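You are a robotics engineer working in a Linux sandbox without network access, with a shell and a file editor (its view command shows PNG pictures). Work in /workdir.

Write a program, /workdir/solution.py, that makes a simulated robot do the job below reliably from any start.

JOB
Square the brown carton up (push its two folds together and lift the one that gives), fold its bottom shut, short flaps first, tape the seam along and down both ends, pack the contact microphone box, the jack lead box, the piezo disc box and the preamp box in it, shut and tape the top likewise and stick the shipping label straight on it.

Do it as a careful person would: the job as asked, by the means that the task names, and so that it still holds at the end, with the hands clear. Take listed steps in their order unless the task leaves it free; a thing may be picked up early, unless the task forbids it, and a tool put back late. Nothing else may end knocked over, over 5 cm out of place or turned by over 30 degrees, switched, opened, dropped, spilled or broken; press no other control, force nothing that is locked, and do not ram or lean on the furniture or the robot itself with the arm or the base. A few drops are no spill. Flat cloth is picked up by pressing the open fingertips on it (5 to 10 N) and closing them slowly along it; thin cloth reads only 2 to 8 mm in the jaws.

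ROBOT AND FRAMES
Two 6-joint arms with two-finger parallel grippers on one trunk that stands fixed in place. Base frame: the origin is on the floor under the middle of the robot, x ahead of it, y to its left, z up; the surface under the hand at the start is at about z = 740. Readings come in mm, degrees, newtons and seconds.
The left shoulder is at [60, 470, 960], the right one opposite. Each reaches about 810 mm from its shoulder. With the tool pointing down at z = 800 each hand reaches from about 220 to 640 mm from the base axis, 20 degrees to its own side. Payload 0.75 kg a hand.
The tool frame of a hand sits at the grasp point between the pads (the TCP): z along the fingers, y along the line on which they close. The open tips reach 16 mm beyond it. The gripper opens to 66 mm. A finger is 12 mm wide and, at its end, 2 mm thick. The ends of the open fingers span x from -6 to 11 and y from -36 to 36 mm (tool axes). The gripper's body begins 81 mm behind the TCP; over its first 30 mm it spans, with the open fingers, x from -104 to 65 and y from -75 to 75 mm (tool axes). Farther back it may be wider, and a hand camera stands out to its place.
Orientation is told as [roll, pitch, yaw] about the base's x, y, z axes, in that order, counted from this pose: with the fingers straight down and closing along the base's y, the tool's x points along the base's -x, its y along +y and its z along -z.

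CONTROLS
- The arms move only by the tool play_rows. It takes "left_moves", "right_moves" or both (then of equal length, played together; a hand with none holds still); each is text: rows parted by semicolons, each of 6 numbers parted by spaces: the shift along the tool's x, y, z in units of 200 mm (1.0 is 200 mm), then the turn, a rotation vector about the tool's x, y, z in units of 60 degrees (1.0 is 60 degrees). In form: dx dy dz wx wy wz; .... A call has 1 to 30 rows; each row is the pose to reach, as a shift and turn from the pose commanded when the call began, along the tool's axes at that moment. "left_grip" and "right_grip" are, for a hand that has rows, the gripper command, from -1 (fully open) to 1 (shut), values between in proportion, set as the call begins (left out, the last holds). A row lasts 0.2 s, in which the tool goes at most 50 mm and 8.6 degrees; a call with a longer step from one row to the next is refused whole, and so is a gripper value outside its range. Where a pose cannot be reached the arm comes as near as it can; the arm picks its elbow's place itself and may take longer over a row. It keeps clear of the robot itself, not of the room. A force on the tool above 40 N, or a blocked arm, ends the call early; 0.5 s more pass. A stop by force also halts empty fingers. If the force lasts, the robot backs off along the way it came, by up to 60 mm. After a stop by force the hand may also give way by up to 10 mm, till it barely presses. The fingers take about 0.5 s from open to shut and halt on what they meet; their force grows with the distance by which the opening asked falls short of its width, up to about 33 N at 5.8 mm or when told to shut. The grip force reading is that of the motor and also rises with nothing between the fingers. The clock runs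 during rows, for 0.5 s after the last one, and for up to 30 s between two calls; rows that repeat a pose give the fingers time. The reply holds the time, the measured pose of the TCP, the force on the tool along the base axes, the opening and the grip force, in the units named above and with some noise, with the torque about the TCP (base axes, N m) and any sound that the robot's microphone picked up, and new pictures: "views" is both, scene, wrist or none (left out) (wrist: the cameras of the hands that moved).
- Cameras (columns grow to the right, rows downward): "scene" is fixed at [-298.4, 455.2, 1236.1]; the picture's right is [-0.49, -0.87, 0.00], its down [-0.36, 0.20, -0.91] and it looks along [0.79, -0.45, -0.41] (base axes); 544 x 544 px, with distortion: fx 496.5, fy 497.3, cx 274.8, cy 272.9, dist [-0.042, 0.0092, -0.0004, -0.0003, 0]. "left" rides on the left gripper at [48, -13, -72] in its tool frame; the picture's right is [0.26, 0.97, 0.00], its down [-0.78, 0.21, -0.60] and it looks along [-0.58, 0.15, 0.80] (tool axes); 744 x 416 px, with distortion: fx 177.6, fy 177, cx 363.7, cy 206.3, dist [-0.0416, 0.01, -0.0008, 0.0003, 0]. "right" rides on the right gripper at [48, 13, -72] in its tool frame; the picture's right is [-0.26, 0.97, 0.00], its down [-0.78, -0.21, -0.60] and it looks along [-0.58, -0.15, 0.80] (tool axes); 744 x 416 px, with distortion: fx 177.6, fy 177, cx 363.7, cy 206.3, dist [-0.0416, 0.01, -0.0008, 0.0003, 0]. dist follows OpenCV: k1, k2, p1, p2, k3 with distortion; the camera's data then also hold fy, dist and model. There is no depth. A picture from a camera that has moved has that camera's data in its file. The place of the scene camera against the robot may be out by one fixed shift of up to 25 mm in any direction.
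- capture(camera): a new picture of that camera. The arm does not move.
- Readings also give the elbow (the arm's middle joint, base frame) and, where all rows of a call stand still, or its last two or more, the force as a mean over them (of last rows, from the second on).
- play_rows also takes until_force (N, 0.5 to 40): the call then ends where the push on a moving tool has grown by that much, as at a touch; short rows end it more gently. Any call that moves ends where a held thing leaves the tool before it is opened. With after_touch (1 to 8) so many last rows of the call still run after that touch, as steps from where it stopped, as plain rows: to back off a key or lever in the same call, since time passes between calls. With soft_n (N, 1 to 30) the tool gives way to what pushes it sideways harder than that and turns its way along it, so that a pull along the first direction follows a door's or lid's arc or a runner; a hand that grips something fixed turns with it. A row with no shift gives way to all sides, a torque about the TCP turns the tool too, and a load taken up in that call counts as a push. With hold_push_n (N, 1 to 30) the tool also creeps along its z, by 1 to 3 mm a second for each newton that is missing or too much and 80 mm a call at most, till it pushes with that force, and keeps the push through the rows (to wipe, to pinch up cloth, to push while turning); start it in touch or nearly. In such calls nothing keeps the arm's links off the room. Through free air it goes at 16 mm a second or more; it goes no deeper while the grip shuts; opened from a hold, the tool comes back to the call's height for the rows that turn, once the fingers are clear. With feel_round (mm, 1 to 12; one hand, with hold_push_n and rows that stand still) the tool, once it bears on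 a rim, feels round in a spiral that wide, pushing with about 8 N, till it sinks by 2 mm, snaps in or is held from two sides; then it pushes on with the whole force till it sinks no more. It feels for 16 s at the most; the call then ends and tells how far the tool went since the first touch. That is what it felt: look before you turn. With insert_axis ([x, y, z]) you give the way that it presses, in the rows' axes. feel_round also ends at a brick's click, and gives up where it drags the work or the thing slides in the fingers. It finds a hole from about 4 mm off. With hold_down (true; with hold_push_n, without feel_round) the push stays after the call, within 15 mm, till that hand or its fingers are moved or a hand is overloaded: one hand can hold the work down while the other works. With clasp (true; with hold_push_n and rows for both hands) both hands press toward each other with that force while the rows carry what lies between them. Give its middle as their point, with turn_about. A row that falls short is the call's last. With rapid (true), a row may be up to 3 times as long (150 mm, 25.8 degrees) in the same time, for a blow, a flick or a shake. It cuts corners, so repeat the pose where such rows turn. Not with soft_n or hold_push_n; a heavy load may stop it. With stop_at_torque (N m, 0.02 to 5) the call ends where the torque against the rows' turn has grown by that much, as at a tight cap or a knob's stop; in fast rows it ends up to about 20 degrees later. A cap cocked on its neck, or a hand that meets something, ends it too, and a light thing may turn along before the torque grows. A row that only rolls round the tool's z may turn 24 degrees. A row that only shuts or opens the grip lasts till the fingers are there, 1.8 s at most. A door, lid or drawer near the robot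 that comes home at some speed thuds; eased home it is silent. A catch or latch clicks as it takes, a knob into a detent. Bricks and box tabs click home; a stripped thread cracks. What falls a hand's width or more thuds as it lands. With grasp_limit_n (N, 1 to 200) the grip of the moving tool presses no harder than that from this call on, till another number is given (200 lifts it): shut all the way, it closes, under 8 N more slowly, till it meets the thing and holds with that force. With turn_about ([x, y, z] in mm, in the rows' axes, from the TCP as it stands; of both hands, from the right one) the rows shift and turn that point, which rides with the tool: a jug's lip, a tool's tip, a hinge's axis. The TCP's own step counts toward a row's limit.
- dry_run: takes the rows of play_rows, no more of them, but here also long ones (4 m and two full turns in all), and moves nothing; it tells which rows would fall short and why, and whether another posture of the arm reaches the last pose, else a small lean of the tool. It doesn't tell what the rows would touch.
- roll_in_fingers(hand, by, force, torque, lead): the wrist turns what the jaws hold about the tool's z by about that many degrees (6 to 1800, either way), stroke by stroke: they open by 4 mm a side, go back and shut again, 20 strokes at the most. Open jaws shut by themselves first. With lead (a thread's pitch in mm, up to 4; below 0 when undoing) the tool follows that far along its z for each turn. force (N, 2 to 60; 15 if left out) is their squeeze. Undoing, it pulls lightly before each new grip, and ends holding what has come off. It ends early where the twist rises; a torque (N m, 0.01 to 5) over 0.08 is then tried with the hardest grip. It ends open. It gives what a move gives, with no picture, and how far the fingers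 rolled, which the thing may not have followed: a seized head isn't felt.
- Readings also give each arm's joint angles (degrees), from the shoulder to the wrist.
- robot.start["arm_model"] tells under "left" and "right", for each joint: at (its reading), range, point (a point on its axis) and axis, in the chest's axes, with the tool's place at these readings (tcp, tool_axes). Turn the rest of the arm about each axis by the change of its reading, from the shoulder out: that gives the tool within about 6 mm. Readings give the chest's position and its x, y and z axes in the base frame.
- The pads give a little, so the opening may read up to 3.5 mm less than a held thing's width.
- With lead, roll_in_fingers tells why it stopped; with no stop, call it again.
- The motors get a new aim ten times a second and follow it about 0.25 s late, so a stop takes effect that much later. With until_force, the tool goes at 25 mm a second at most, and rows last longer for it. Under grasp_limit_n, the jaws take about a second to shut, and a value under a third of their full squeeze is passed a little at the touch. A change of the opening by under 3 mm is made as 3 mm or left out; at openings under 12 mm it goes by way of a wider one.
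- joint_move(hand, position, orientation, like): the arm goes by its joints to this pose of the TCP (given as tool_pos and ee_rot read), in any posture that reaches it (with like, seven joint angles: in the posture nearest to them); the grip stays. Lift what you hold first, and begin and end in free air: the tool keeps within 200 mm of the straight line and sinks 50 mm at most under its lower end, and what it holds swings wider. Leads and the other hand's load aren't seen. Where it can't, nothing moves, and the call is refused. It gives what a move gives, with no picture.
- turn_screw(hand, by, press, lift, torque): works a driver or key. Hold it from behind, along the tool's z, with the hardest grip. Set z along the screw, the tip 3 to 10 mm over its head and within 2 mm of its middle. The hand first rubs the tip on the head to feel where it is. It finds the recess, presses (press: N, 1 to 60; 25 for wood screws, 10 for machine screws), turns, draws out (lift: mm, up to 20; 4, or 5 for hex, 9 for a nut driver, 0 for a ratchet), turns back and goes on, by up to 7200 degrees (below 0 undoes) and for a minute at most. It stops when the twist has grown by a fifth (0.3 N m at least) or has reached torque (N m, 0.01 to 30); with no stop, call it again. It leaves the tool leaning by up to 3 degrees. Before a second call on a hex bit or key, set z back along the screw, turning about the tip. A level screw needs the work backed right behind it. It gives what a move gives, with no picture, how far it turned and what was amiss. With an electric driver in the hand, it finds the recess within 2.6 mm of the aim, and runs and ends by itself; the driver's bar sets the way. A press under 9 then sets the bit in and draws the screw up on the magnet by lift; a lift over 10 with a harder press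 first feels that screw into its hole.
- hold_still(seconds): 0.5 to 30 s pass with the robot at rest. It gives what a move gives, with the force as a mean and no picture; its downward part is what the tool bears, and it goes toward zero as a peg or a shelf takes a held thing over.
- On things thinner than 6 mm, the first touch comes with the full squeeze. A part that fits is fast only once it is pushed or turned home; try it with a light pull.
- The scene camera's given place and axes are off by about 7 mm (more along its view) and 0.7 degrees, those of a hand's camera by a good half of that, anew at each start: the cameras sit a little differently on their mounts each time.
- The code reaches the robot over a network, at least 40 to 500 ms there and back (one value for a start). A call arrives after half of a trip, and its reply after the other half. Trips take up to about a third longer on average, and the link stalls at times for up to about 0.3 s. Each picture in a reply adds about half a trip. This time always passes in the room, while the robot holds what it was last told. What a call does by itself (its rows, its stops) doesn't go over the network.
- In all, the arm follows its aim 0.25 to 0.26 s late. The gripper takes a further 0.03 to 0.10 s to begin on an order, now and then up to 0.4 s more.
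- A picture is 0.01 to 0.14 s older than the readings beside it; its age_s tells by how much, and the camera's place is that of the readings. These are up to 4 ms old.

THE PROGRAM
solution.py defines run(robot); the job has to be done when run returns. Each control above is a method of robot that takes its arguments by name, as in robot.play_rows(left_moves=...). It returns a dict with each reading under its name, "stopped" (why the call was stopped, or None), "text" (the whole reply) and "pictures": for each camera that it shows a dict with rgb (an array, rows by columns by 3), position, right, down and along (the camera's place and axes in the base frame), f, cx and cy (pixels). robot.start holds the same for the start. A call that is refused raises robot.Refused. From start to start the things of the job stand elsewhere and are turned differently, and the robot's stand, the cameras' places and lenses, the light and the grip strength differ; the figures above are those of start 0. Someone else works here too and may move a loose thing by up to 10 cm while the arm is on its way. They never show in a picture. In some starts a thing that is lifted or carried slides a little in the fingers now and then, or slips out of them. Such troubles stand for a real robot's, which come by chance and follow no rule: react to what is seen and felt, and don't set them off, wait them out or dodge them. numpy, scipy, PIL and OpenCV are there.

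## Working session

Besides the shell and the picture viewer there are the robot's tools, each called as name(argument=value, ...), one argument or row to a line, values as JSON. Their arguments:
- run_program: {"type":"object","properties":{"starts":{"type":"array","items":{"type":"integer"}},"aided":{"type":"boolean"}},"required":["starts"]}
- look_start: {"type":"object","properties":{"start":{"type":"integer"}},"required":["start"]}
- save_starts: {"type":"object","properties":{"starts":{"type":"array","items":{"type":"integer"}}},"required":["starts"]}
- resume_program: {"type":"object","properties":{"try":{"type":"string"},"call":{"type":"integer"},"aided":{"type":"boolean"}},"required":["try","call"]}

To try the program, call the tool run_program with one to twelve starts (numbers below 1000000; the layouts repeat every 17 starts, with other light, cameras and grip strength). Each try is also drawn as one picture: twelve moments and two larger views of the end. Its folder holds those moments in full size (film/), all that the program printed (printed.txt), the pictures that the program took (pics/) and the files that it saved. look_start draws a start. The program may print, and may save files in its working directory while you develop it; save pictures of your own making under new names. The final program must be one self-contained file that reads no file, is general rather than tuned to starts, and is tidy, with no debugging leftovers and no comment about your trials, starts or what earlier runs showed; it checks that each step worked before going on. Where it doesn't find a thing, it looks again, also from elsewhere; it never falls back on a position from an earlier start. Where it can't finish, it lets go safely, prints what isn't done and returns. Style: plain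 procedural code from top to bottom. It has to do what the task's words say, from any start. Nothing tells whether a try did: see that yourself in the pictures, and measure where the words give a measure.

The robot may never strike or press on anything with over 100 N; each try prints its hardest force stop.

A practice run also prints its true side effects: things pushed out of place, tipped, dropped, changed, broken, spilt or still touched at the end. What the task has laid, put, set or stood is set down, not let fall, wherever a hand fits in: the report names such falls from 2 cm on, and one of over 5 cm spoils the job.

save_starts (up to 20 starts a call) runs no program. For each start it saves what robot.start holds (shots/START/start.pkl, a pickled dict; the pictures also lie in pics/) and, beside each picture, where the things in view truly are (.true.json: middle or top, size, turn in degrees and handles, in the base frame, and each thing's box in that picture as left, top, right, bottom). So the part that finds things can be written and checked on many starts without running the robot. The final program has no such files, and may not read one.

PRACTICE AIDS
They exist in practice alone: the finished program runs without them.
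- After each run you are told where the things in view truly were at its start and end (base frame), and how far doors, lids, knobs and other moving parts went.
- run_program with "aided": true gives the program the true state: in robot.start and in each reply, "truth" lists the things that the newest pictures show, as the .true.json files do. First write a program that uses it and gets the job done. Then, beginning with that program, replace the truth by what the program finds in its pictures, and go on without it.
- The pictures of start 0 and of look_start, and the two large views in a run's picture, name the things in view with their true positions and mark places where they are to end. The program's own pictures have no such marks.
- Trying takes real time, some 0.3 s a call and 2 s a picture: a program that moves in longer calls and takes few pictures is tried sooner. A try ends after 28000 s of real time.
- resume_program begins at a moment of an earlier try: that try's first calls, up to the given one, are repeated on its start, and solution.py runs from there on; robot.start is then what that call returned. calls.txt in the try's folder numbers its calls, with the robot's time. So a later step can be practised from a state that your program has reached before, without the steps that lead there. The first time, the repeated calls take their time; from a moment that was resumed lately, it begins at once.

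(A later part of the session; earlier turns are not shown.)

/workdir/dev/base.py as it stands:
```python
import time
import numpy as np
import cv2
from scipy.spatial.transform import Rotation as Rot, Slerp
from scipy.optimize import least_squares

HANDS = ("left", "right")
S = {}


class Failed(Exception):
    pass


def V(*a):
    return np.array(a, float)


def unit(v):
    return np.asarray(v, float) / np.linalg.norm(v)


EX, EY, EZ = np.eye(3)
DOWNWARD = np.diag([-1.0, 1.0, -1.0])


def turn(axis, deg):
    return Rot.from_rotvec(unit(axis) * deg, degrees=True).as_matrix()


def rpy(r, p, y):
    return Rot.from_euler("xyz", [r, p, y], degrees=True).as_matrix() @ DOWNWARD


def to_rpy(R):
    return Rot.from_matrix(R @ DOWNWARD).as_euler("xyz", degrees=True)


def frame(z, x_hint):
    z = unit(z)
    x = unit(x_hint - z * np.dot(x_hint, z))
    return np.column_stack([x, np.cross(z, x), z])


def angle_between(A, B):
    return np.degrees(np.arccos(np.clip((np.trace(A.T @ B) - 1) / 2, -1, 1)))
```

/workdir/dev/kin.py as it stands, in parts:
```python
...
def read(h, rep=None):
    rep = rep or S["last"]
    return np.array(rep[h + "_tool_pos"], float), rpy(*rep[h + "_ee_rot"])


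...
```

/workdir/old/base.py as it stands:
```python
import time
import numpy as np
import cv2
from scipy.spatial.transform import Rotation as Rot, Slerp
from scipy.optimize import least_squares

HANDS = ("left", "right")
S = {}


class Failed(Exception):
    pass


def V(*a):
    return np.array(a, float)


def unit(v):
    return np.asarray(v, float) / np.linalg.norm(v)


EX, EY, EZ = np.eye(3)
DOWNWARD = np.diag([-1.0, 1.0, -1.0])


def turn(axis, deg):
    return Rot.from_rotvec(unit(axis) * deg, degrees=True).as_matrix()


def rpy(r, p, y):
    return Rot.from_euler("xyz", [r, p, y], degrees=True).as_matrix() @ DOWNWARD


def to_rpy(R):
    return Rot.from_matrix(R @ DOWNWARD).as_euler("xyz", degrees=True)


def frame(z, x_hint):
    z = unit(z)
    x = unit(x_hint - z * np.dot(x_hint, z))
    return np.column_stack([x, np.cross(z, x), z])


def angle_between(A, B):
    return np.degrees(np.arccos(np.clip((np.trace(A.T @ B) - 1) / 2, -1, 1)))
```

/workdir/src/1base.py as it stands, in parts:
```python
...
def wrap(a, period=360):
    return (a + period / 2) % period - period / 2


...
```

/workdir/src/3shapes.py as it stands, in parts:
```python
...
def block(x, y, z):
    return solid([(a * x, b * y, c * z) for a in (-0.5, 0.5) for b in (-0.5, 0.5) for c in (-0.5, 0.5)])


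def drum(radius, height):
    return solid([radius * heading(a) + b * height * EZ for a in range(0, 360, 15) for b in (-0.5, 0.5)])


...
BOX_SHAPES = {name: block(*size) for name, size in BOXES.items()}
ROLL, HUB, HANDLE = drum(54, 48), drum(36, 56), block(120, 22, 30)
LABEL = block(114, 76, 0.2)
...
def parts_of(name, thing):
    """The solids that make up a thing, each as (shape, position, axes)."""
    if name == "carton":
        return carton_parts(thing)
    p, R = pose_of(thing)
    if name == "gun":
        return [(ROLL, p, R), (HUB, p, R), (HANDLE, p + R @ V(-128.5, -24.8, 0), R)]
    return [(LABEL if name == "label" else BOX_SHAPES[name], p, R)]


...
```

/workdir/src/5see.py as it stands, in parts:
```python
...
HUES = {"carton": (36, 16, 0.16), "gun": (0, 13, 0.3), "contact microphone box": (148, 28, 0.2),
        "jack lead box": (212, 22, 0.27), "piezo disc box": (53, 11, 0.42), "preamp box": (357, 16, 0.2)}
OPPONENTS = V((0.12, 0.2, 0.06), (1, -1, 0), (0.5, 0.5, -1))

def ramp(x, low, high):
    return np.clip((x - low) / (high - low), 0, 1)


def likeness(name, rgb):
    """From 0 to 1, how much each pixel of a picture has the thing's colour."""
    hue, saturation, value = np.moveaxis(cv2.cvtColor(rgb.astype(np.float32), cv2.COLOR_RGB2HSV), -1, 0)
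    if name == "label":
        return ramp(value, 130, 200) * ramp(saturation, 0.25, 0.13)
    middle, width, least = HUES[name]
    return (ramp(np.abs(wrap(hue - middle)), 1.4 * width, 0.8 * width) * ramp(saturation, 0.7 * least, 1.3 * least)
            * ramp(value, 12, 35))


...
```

View /workdir/v/m.png

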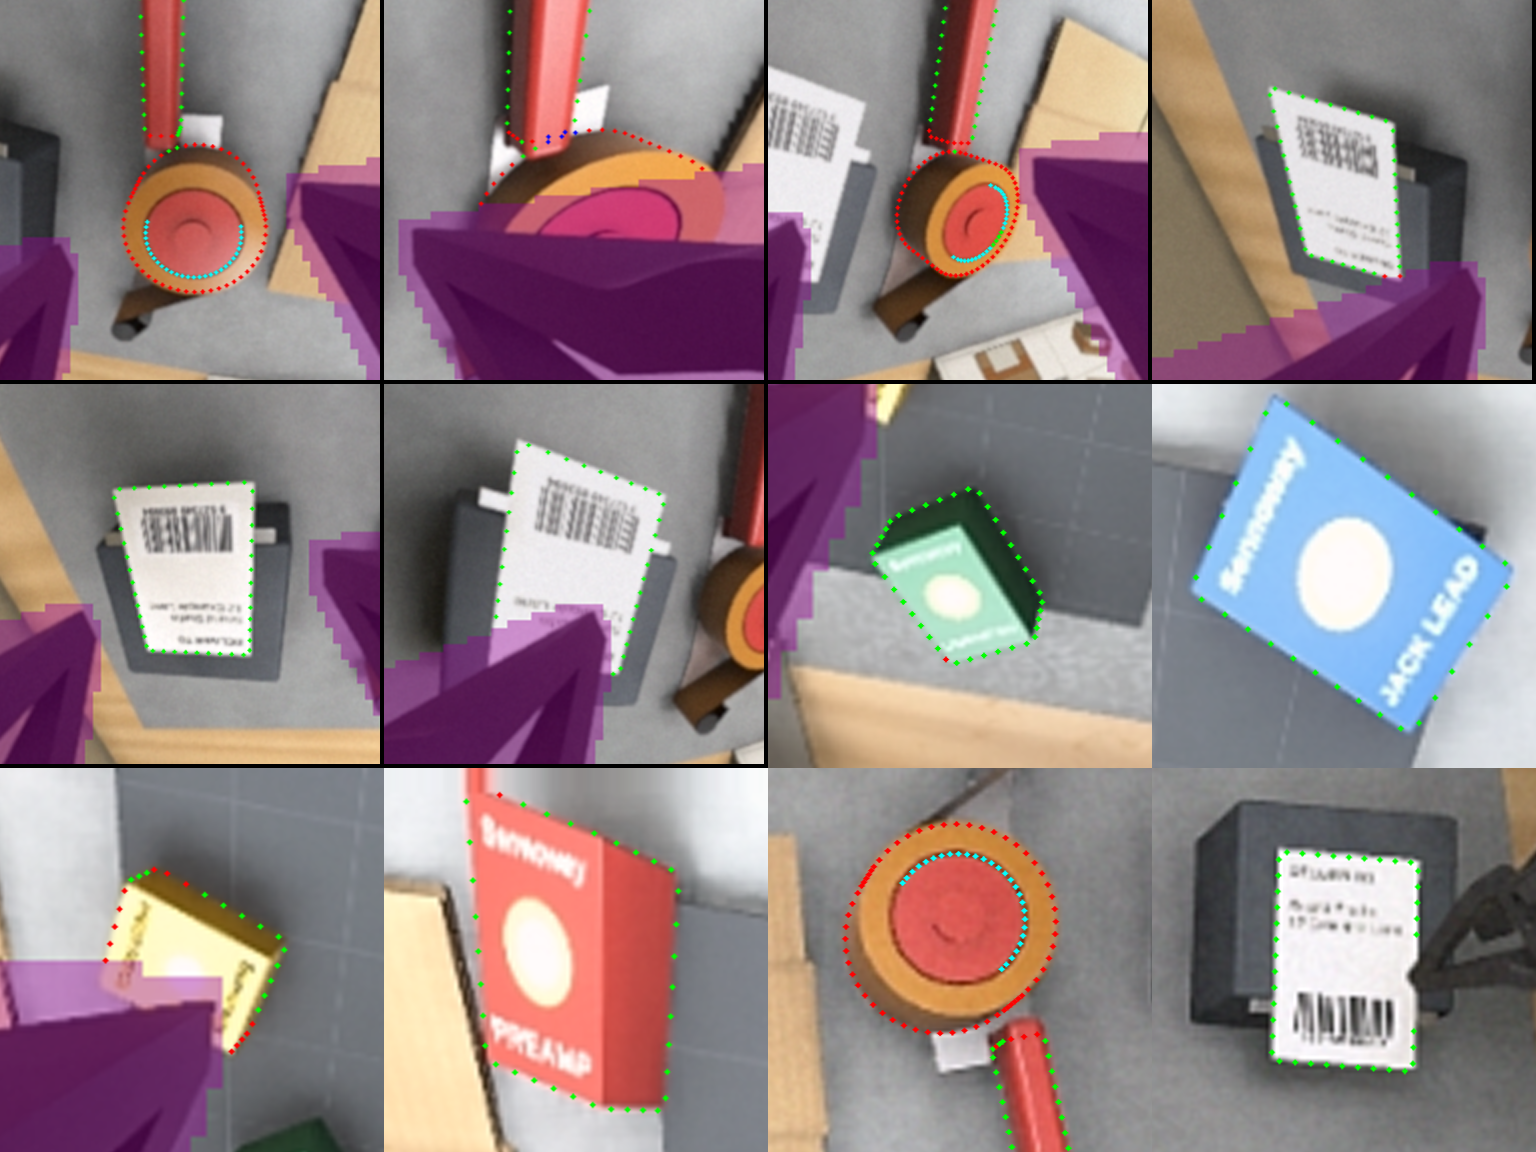

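```bash
cd /workdir && python3 - <<'E'
p='/workdir/src/5see.py'; s=open(p).read()
a=s.index('HUES = '); b=s.index('OPPONENTS')
s=s[:a]+'''HUES = {"carton": [(36, 16, 0.16)], "gun": [(0, 13, 0.3), (29, 10, 0.58)], "contact microphone box": [(148, 28, 0.2)],
        "jack lead box": [(212, 22, 0.27)], "piezo disc box": [(53, 11, 0.42)], "preamp box": [(357, 16, 0.2)]}
'''+s[b:]
a=s.index('    middle, width, least = HUES'); b=s.index('def eye')
s=s[:a]+'''    saturation = saturation * (1 + ramp(value, 225, 250))
    return ramp(value, 12, 35) * np.max([ramp(np.abs(wrap(hue - middle)), 1.4 * width, 0.8 * width)
                                         * ramp(saturation, 0.7 * least, 1.3 * least) for middle, width, least in HUES[name]], axis=0)


'''+s[b:]
open(p,'w').write(s)
p='/workdir/src/3shapes.py'; s=open(p).read()
s=s.replace('block(120, 22, 30)','block(128, 22, 30)').replace('V(-128.5, -24.8, 0)','V(-124.5, -24.8, 0)').replace('ROLL, HUB, HANDLE = drum(54, 48), drum(36, 56),','ROLL, HANDLE = drum(54, 48),').replace('(ROLL, p, R), (HUB, p, R), ','(ROLL, p, R), ')
open(p,'w').write(s)
E
python3 dev/b5.py 10 12 16 2 | sed 's/np.float64//g' | grep -E 'piezo|gun|preamp'; for e in e5 e10 e12 e13; do echo "#### $e"; cat dev/$e.py; done; cat old/base.py | head -0; ls old
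```

```text
  piezo di [ 1.  -0.2  0.3] yaw 0.7 tilt 3 0 [((0.73), 134), ((0.58), 133), ((0.73), 134)] 0.6
  preamp b [1.4 0.3 1.3] yaw 0.1 tilt 11 12 [((0.95), 144), ((0.95), 144), ((0.95), 144)] 0.6
  gun [0.4 0.4 1.8] yaw 0.8 tilt 0 0 [((0.81), 342), ((0.8), 342), ((0.81), 342)] 0.6
  piezo di [ 3.7 -2.6  0.3] yaw 1.0 tilt 14 12 [((0.84), 108), ((0.56), 103), ((0.84), 108)] 0.5
  preamp b [ 3.4 -1.6  0.6] yaw -1.0 tilt 17 19 [((0.96), 113), ((0.96), 113), ((0.58), 111)] 0.6
  gun [ 1.8 -1.  -0.4] yaw 0.1 tilt 1 0 [((0.71), 239), ((0.72), 239), ((0.71), 239)] 0.5
  piezo di [ 4.9  0.2 -0. ] yaw -0.1 tilt 11 11 [((0.93), 128), ((0.92), 128), ((0.93), 128)] 0.6
  preamp b [ 5.   0.1 -0.4] yaw -0.8 tilt 6 14 [((0.85), 82), ((0.86), 81), ((0.85), 82)] 0.6
  gun [3.4 1.2 0.5] yaw 0.7 tilt 1 0 [((0.74), 332), ((0.74), 332), ((0.74), 332)] 0.6
  piezo di [ 1.1 -6.6  0.6] yaw -0.4 tilt 3 0 [((0.79), 111), ((0.79), 111), ((0.8), 111)] 0.6
  preamp b [ 0.6 -5.6  2.1] yaw -0.7 tilt 11 12 [((0.95), 125), ((0.95), 125), ((0.57), 126)] 0.6
  gun [-2.  -4.5  0.5] yaw 0.0 tilt 1 0 [((0.78), 324), ((0.79), 324), ((0.79), 324)] 0.6
#### e5
def edge(p, R): return (p - R @ V(-6, 0, 16), R)

def run(robot):
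    dev_begin(robot)
    X, YL = 442, 190
    RL = frame(V(0, -0.38, -1), V(0, 1, 0))
    RR = frame(V(0, -0.1, -1), V(0, -1, 0))
    YR = YL - 360
    def both(dl, zl, dr, zr): return {"left": edge(V(X, YL + dl, zl), RL), "right": edge(V(X, YR - dr, zr), RR)}
    go(both(12, 820, 12, 820), grips={"left": 0, "right": 0}); show("above")
    go(both(12, 756, 12, 756), mm=15); show("down")
    go(both(12, 743, 12, 739), mm=4); show("table")
    go(both(2, 743, 2, 739), mm=2); show("in")
    for f in (10, 20):
        go(both(2, 743, 2, 739), push={"left": V(0, -f, 0), "right": V(0, f, 0)}); 
        play_joints({h: [S["q"][h]] * 3 for h in HANDS}); show("push%d" % f)
    snap("left"); snap("right")
    for z in (748, 758, 775):
        go(both(2, 743, 2, z), mm=2, views="scene"); show("up%d" % z); truth()
#### e10
def run(robot):
    load_state(robot, "011_start2")
    def at(X, th, be, yb, tl, tr, up=12, gap=0):
        RL = frame(V(0, -sind(tl), -cosd(tl)), EY)
        RR = frame(V(0, sind(tr), -cosd(tr)), -EY)
        return {"left": edge(V(X, yb - 2 + gap + 210 * cosd(be), 743 + 210 * sind(be)), RL),
                "right": edge(V(X, yb - 4 - gap - 150 * cosd(th - be), 747 + 150 * sind(th - be)), RR, up)}
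    def through(X, keys, forces, tag):
        keys = np.array(keys, float)
        for k, f in zip(range(1, len(keys)), forces):
            ps = [at(X, *(keys[k - 1] + (keys[k] - keys[k - 1]) * t)) for t in np.linspace(0, 1, 13)[1:]]
            play({h: [p[h] for p in ps] for h in HANDS}, push={"left": V(0, -f, 0), "right": V(0, f, 0)}, views="scene"); show("%s%d" % (tag, k)); truth()
    through(442, [(16, 0, -16, 21, -6), (30, 0, -16, 21, 0), (64, 0, -40, 28, 10), (22, 0, -40, 25, 0)], (8, 2, 0), "a")
    go({h: (S["aim"][h][0] + V(0, -MIRROR[h] * 20, 0), S["aim"][h][1]) for h in HANDS}, mm=8)
    go({h: (S["aim"][h][0] + V(0, 0, 60), S["aim"][h][1]) for h in HANDS}, mm=15, grips={"left": 50, "right": 50}); show("off")
    T = things()
    print(T)
#### e12
def run(robot):
    load_state(robot, "022_start2")
    X, yb, zt = 477, -40, 798
    def pinch(be, a, xf, back=0, lift=0, psi=35):
        """be: tube's tilt; a: flap bent outward; xf: far lower edge x"""
        T = turn(EY, be)
        hinge = V(xf, yb + 33, 740 + lift) + T @ V(-172, 0, zt - 740)
        F = turn(EY, be + a)
        u = F @ V(cosd(psi), sind(psi), 0)
        R = frame(u, F @ V(sind(psi), -cosd(psi), 0))
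        return hinge + F @ V(-76 + 6, 0, 0) - back * u, R
    a0 = 25
    path = [pinch(0, a0, X + 124, 50), pinch(0, a0, X + 124), pinch(45, 10, 520), pinch(90, 0, 380)]
    q = posture_for("right", path)
    log("q %s now %s" % (q.round(), S["q"]["right"].round()))
    go({h: (S["aim"][h][0] + V(0, 0, 80), S["aim"][h][1]) for h in HANDS}, grips={"right": 60})
    up = posture_for("right", [(path[0][0] + V(0, 0, 80), path[0][1])] + path)
    swing({"right": up}); show("swung")
    go({"right": pinch(0, a0, X + 124, 50, -18)}, mm=20, views="both"); show("near")
    go({"right": pinch(0, a0, X + 124, 0, -18)}, mm=8, views="both"); show("in"); truth()
    grip("right", 0, views="both"); show("shut"); truth()
    play({"right": [pinch(be, a0 * (1 - be / 90), X + 124 - (X + 124 - 380) * (be / 90) ** 2, 0, 10) for be in np.linspace(0, 45, 12)]}, views="scene"); show("45"); truth()
    play({"right": [pinch(be, a0 * (1 - be / 90), X + 124 - (X + 124 - 380) * (be / 90) ** 2, 0, 15) for be in np.linspace(45, 90, 12)[1:]]}, views="scene"); show("90"); truth()
    go({"right": pinch(90, 0, 380, 0, -2)}, mm=4, views="scene"); show("down"); truth()
    grip("right", 40, views="scene"); show("open"); truth()
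    go({"right": pinch(90, 0, 380, 70)}, mm=15, views="both"); show("off"); truth()
#### e13
def run(robot):
    load_state(robot, "024_start2")
    def at(cx, cy, phi, th, z, bend=0):
        out = {}
        for h, s in (("left", 1), ("right", -1)):
            n = s * heading(phi + th - 90)
            up = EZ * cosd(bend) + n * sind(bend)
            out[h] = (V(cx, cy, 908 + z) + s * 103 * heading(phi) + 1.5 * n + 68 * up, frame(-up, heading(phi + th)))
        return out
    k0 = (410.5, -15.5, 89, 21.3)
    go({h: (S["aim"][h][0] + V(0, -MIRROR[h] * 30, 1060 - S["aim"][h][0][2]), S["aim"][h][1]) for h in HANDS}, grips={"left": 26, "right": 26})
    swing({h: posture_for(h, [at(*k0, 40)[h], at(*k0, 0)[h], at(400, 0, 90, 80, 8)[h], at(400, 0, 100, 135, 8)[h]]) for h in HANDS}); show("swung")
    go(at(*k0, 28), mm=8, views="both"); show("above"); truth()
    go(at(*k0, 0), mm=6); show("in")
    play_joints({h: [S["q"][h]] * 3 for h in HANDS}, {"left": 0, "right": 0}, views="scene"); show("shut"); truth()
    keys = np.array([(*k0, 0), (*k0, 10), (400, -10, 90, 60, 10), (400, -10, 90, 95, 10), (400, -10, 95, 135, 10), (400, -10, 100, 90, 10), (400, -10, 100, 90, -2)])
    for k in range(1, len(keys)):
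        ps = [at(*(keys[k - 1] + (keys[k] - keys[k - 1]) * t)) for t in np.linspace(0, 1, 11)[1:]]
        play({h: [p[h] for p in ps] for h in HANDS}, views="scene"); show("k%d" % k); truth()
    play_joints({h: [S["q"][h]] * 3 for h in HANDS}, {"left": 40, "right": 40})
    go(at(*keys[-1][:4], 45), mm=10, views="both"); show("off"); truth()
base.py
dbg.py
e1.py
e10.py
e11.py
e12.py
e13.py
e14.py
e15.py
e16.py
e17.py
e18.py
e19.py
e2.py
e20.py
e21.py
e22.py
e23.py
e24.py
e25.py
e26.py
e27.py
e28.py
e29.py
e3.py
e30.py
e31.py
e32.py
e33.py
e33a.py
e34.py
e35.py
e36.py
e37.py
e38.py
e4.py
e5.py
e6.py
e7.py
e8.py
e9.py
kin.py
```

```bash
cd /workdir && grep -n -A8 "def edge\|def tip\|def turn(" old/kin.py old/base.py old/dbg.py | cut -d: -f2- | head -50; for e in e21 e24 e25 e26; do echo "#### $e"; cat dev/$e.py; done; cut -c1-230 runs/022_start2/log.txt | head -30; echo; cut -c1-230 runs/011_start2/log.txt | tail -12
```

```text
27:def turn(axis, deg):
old/base.py-28-    return Rot.from_rotvec(unit(axis) * deg, degrees=True).as_matrix()
old/base.py-29-
old/base.py-30-

old/base.py-32-    return Rot.from_euler("xyz", [r, p, y], degrees=True).as_matrix() @ DOWNWARD
old/base.py-33-
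old/base.py-34-

--
96:def edge(p, R, up=0): return (p - R @ V(-6, 0, 16 - up), R)
97:def tip(p, R): return (p - 16 * R[:, 2], R)
 return V(cosd(a), sind(a), 0)
old/dbg.py-99-
old/dbg.py-100-

old/dbg.py-102-    """Centre of the walls, and long axis' heading, from the truth."""
 np.array(v["centre"]) for k, v in T.items() if k.endswith("wall") or k == "brown carton"}
 v.astype(int).tolist() for k, v in W.items()}))
old/dbg.py-105-
#### e21
def finger(c, w, which, a, r, width, lean, xdir):
    f, n = EZ * cosd(a) - w * sind(a), w * cosd(a) + EZ * sind(a)
    up, side = EZ * cosd(lean) + w * sind(lean), w * cosd(lean) - EZ * sind(lean)
    return (c + 105 * w + r * f + 4 * n - which * side * width / 2 + 16 * up, frame(-up, xdir))

def arc(h, c, w, which, keys, xdir, n=6, **kw):
    keys = np.array(keys, float)
    ps = [finger(c, w, which, *(keys[k - 1] + (keys[k] - keys[k - 1]) * t), xdir) for k in range(1, len(keys)) for t in np.linspace(0, 1, n + 1)[1:]]
    play({h: ps}, views="scene", **kw); show("arc %s" % keys[-1], [h]); truth()

def run(robot):
    load_state(robot, "032_start2")
    c, u, xd = V(404, -4, 908), heading(102), heading(192)
    arc("right", c, -u, -1, [(50, 60, 66, 25), (90, 46, 66, 25), (120, 40, 66, 25)], xd, n=4)
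    go({"right": finger(c, -u, -1, 138, 36, 32, 22, xd)}, mm=3)
    grip("right", 32, views="scene"); show("pinch"); truth()
    grip("left", 66)
    p, R = S["aim"]["left"]
    go({"left": (p + V(0, 0, 40), R)}, mm=15)
    go({"left": finger(c, u, -1, -12, 95, 66, 25, xd)}, mm=15)
    arc("left", c, u, -1, [(-12, 95, 66, 25), (-12, 58, 66, 25), (25, 52, 66, 25), (90, 46, 66, 25), (120, 40, 66, 25)], xd, n=5)
    go({"left": finger(c, u, -1, 138, 36, 32, 22, xd)}, mm=3)
    grip("left", 32, views="scene"); show("pinch"); truth()
    path = {h: [] for h in HANDS}
    for t in np.linspace(0, 1, 13)[1:]:
        phi = 102 + 33 * t
        cc = c + V(-4, -26, 0) * t + V(0, 0, 5 * min(1, 5 * t, 5 - 5 * t))
        for h in HANDS:
            path[h].append(finger(cc, -MIRROR[h] * heading(phi), -1, 138, 36, 32, 22, heading(phi + 90)))
    play(path, views="scene"); show("yaw"); truth()
    c, u, xd = V(400, -30, 908), heading(135), heading(225)
    play_joints({h: [S["q"][h]] * 3 for h in HANDS}, {h: 66 for h in HANDS})
    for key in [(110, 42, 66, 25), (70, 50, 66, 25), (30, 85, 66, 25)]:
        go({h: finger(c, -MIRROR[h] * u, -1, *key, xd) for h in HANDS}, mm=10)
    snap(); show("off")
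    robot.hold_still(seconds=10)
    T = things()
    log(str({k: v["centre"] for k, v in T.items() if "wall" in k}))
#### e24
def finger(c, w, which, a, r, width, lean, xdir):
    f, n = EZ * cosd(a) - w * sind(a), w * cosd(a) + EZ * sind(a)
    up, side = EZ * cosd(lean) + w * sind(lean), w * cosd(lean) - EZ * sind(lean)
    return (c + 105 * w + r * f + 4 * n - which * side * width / 2 + 16 * up, frame(-up, xdir))

def run(robot):
    load_state(robot, "033_start2")
    c, u, v, xd = V(400, -26, 908), heading(135), heading(45), heading(225)
    def to(key, hands=HANDS, **k): go({h: finger(c, -MIRROR[h] * u, -1, *key, xd) for h in hands}, mm=8, **k)
    for key in [(60, 55, 66, 25), (90, 46, 66, 25), (120, 40, 66, 25), (154, 33, 21, 22)]: to(key)
    for _ in range(2): play_joints({h: [S["q"][h]] * 5 for h in HANDS}, {h: 21 for h in HANDS})
    snap()
    play_joints({h: [S["q"][h]] * 2 for h in HANDS}, {h: 66 for h in HANDS})
    for key in [(110, 42, 66, 25), (60, 55, 66, 25), (30, 85, 66, 25)]: to(key)
    show("creased"); carton_now(things())
    c = V(400, -26, 912)
    def on_flap(w, a, r, off=2):
        return c + 76.75 * w + r * (EZ * cosd(a) - w * sind(a)) + off * (w * cosd(a) + EZ * sind(a))
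    RR = frame(v * cosd(38) - EZ * sind(38), -v)
    RL = frame(-EZ * cosd(25) - u * sind(25), u)
    def right(a, r, off=2): return tip(on_flap(-v, a, r, off + 4) - 45 * u, RR)
    def left(a, r, off=2): return tip(on_flap(v, a, r, off) + 30 * u - 33 * v + 2.5 * EZ, RL)
    go({h: (S["aim"][h][0] + V(-25, -MIRROR[h] * 30, 45), S["aim"][h][1]) for h in HANDS})
    swing({"left": posture_for("left", [left(-5, 110), left(-5, 55), left(90, 44)]),
           "right": posture_for("right", [right(-8, 110), right(-8, 55), right(90, 50)])}); show("swung")
    go({"left": left(-8, 55), "right": right(-8, 55)}, mm=12); show("at")
    keys = np.array([(-8, 55, -8, 55), (15, 55, 20, 55), (25, 55, 55, 52), (28, 53, 90, 48), (60, 48, 90, 48), (90, 44, 90, 48)], float)
    for k in range(1, len(keys)):
        ks = [keys[k - 1] + (keys[k] - keys[k - 1]) * t for t in np.linspace(0, 1, 7)[1:]]
        play({"left": [left(*k[:2]) for k in ks], "right": [right(*k[2:]) for k in ks]}, views="scene"); show("k%d" % k); truth()
    play_joints({"left": [S["q"]["left"]] * 4}, push={"left": V(0, 0, -12)}); show("press"); 
    p, R = S["aim"]["right"]
    go({"right": (p - 70 * v + V(0, 0, 70), R)}, mm=15, views="both"); show("off"); truth()
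    carton_now(things())
#### e25
def run(robot):
    load_state(robot, "037_start2")
    c, u, v = V(397, -25, 912), heading(137), heading(47)
    def on_flap(w, a, r, off=2):
        return c + 76.75 * w + r * (EZ * cosd(a) - w * sind(a)) + off * (w * cosd(a) + EZ * sind(a))
    RR = frame(v * cosd(38) - EZ * sind(38), -v)
    RL = frame(-EZ * cosd(38) - u * sind(38), u)
    def right(a, r, off=2): return tip(on_flap(-v, a, r, off + 4) - (15 + a / 6) * u, RR)
    def left(a, r, w=66, off=2): return tip(on_flap(v, a, r, off) + (5 + a / 3) * u - w / 2 * v + 3.5 * EZ, RL)
    go({h: (S["aim"][h][0] + V(-25, -MIRROR[h] * 30, 45), S["aim"][h][1]) for h in HANDS}, grips={"left": 40})
    swing({"left": posture_for("left", [left(0, 105, 4), left(0, 50, 4), left(90, 44)]),
           "right": posture_for("right", [right(-8, 110), right(-8, 55), right(90, 50)])}); show("swung")
    go({"left": left(0, 52, 4), "right": right(-8, 55)}, mm=12); show("at")
    grip("left", 0)
    keys = np.array([(-8, 55, 0), (8, 55, 2.5), (30, 55, 4), (60, 52, 2.5), (90, 48, 0)], float)
    for k in range(1, len(keys)):
        ks = [keys[k - 1] + (keys[k] - keys[k - 1]) * t for t in np.linspace(0, 1, 6)[1:]]
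        a, f = keys[k, 0], keys[k, 2]
        play({"left": [left(0, 52, 4) for k in ks], "right": [right(*k[:2]) for k in ks]}, push={"left": -f * v, "right": f * v - 6 * sind(a) * EZ}, views="scene"); show("k%d" % k); truth()
    grip("left", 66)
    keys = np.array([(0, 55, 0), (0, 55, 0), (8, 55, 2.5), (30, 55, 4), (60, 50, 2.5), (90, 44, 0)], float)
    go({"left": left(0, 55)}, mm=10)
    for k in range(2, len(keys)):
        ks = [keys[k - 1] + (keys[k] - keys[k - 1]) * t for t in np.linspace(0, 1, 6)[1:]]
        a, f = keys[k, 0], keys[k, 2]
        play({"left": [left(*k[:2]) for k in ks]}, push={"left": -f * v - 6 * sind(a) * EZ}, views="scene"); show("l%d" % k); truth()
    p, R = S["aim"]["right"]
    play({"left": [S["aim"]["left"]] * 4, "right": [(p, R)] * 4}, push={"left": V(0, 0, -15), "right": V(0, 0, 0)}); show("press"); 
    go({"right": (p - 70 * v + V(0, 0, 70), R)}, mm=15, views="both"); show("off"); truth()
    carton_now(things())
#### e26
def run(robot):
    load_state(robot, "037_start2")
    c, u, v = V(397, -25, 912), heading(137), heading(47)
    def on_flap(w, a, r, off=2):
        return c + 76.75 * w + r * (EZ * cosd(a) - w * sind(a)) + off * (w * cosd(a) + EZ * sind(a))
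    RR = frame(v * sind(42) - EZ * cosd(42), u)
    RL = frame(-EZ * cosd(40) - u * sind(40), u)
    def right(a, r, off=2): return tip(on_flap(-v, a, r, off + 2) - (a / 5) * u + 33 * (-v * cosd(42) - EZ * sind(42)), RR)
    def left(a, r, w=66, off=2): return tip(on_flap(v, a, r, off) + (a / 3.6) * u - w / 2 * v + 3.5 * EZ, RL)
    go({h: (S["aim"][h][0] + V(-25, -MIRROR[h] * 30, 45), S["aim"][h][1]) for h in HANDS})
    swing({"left": posture_for("left", [left(-8, 105), left(0, 50), left(90, 44)]),
           "right": posture_for("right", [right(-8, 110), right(-8, 55), right(90, 50)])}); show("swung")
    go({"left": left(-8, 58), "right": right(-8, 62)}, mm=12); show("at")
    keys = np.array([(-8, 58, -8, 62, 0, 0, 0), (0, 58, 0, 62, 0, 0, 0), (12, 58, 14, 63, 5.5, 0, 0), (12, 58, 28, 64, 5.5, 0, 2), (12, 58, 45, 60, 4.5, 0, 4),
                     (10, 58, 68, 52, 2, 0, 5), (6, 58, 90, 45, 2, 0, 8), (14, 58, 90, 45, 5.5, 0, 8), (28, 60, 90, 45, 6, 2, 8), (45, 58, 90, 45, 4.5, 4, 8), (68, 52, 90, 45, 2.5, 7, 8), (90, 44, 90, 45, 0, 10, 8)], float)
    for k in range(1, len(keys)):
        ks = [keys[k - 1] + (keys[k] - keys[k - 1]) * t for t in np.linspace(0, 1, 5)[1:]]
        f, zl, zr = keys[k, 4:]
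        play({"left": [left(*k[:2]) for k in ks], "right": [right(*k[2:4]) for k in ks]}, push={"left": -f * v - zl * EZ, "right": f * v - zr * EZ}, views="scene"); show("k%d" % k); truth()
    p, R = S["aim"]["right"]
    play({"left": [S["aim"]["left"]] * 4, "right": [(p, R)] * 4}, push={"left": V(0, 0, -16), "right": V(0, 0, 0)}); show("press"); 
    go({"right": (p - 70 * v + V(0, 0, 70), R)}, mm=15, views="both"); show("off"); truth()
    carton_now(things())
a1 t=21.8  | l [445,199,757] off [3,-4,1] F [-4,11,3] w 0.0 | r [445,-155,823] off [3,1,-3] F [5,-5,-2] w 0.0
   truth: Kb=0 Kw=150 brown carton [480, 88, 742] yaw -91.0 tilt 0 fb=0 lb=0 lw=30 rb=0 rt=-0 rw=30
a2 t=24.9  | l [448,181,757] off [6,0,3] F [-2,3,4] w 0.0 | r [443,-119,882] off [1,-3,-3] F [-1,-4,-2] w 0.0
   truth: Kb=0 Kt=0 Kw=117 brown carton [481, 66, 743] yaw -92.0 tilt 1 fb=0 lb=0 lt=0 lw=63 rb=0 rt=-0 rw=63
a3 t=28.0  | l [446,179,757] off [4,-2,2] F [-3,1,1] w 0.0 | r [441,-188,806] off [-1,1,-1] F [1,1,3] w 0.0
   truth: Kb=0 Kw=160 brown carton [479, 65, 742] yaw -91.0 tilt 0 fb=0 lb=0 lw=20 rb=0 rt=-0 rw=20
off t=30.7  | l [442,201,810] off [0,1,-5] F [0,-1,-5] w 50.2 | r [440,-210,862] off [-2,-1,-5] F [1,1,-6] w 49.7
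   truth: Kb=0 Kw=160 brown carton [479, 65, 742] yaw -91.0 tilt 0 fb=0 lb=0 lt=0 lw=20 rb=0 rw=20

table t=6.7  | l [441,216,757] off [-1,2,1] F [-10,5,13] w 0.0 | r [442,-185,754] off [0,2,-1] F [1,2,4] w 0.0
in t=8.5  | l [446,211,757] off [4,8,1] F [-13,11,14] w 0.0 | r [441,-176,755] off [-1,0,-1] F [-7,-7,2] w 0.0
push10 t=10.5  | l [445,203,757] off [3,-1,1] F [-7,15,3] w 0.0 | r [441,-170,755] off [-1,6,0] F [-7,-16,3] w 0.0
push20 t=12.5  | l [446,202,756] off [4,-1,0] F [-4,22,3] w 0.0 | r [445,-170,756] off [3,6,0] F [-7,-26,2] w 0.0
   truth: Kb=0 Kt=0 Kw=178 brown carton [481, 92, 743] yaw -90.0 tilt 0 fb=0 lb=0 lt=0 lw=2
   truth: Kb=0 Kw=178 brown carton [481, 92, 743] yaw -90.0 tilt 0 fb=0 lb=0 lw=2 rb=-0 rt=-0 rw=2
up748 t=14.4  | l [446,203,756] off [4,0,0] F [-4,22,2] w 0.0 | r [446,-170,760] off [4,7,-4] F [6,-16,-5] w 0.0
   truth: Kb=0 Kw=176 brown carton [481, 92, 742] yaw -90.0 tilt 0 fb=0 lb=0 lw=4 rb=-0 rt=-0 rw=4
up758 t=16.1  | l [446,203,756] off [4,-1,1] F [-5,23,2] w 0.0 | r [449,-168,773] off [7,8,-1] F [9,-13,-4] w 0.0
   truth: Kb=0 Kw=171 brown carton [482, 92, 742] yaw -90.0 tilt 0 fb=0 lb=0 lw=9 rb=0 rt=-0 rw=9
up775 t=18.5  | l [445,200,757] off [3,-4,1] F [-4,20,1] w 0.0 | r [448,-167,792] off [6,9,1] F [4,-16,-3] w 0.0
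   truth: Kb=0 Kw=164 brown carton [481, 89, 742] yaw -90.0 tilt 0 fb=0 lb=0 lw=16 rb=0 rt=-0 rw=16
```

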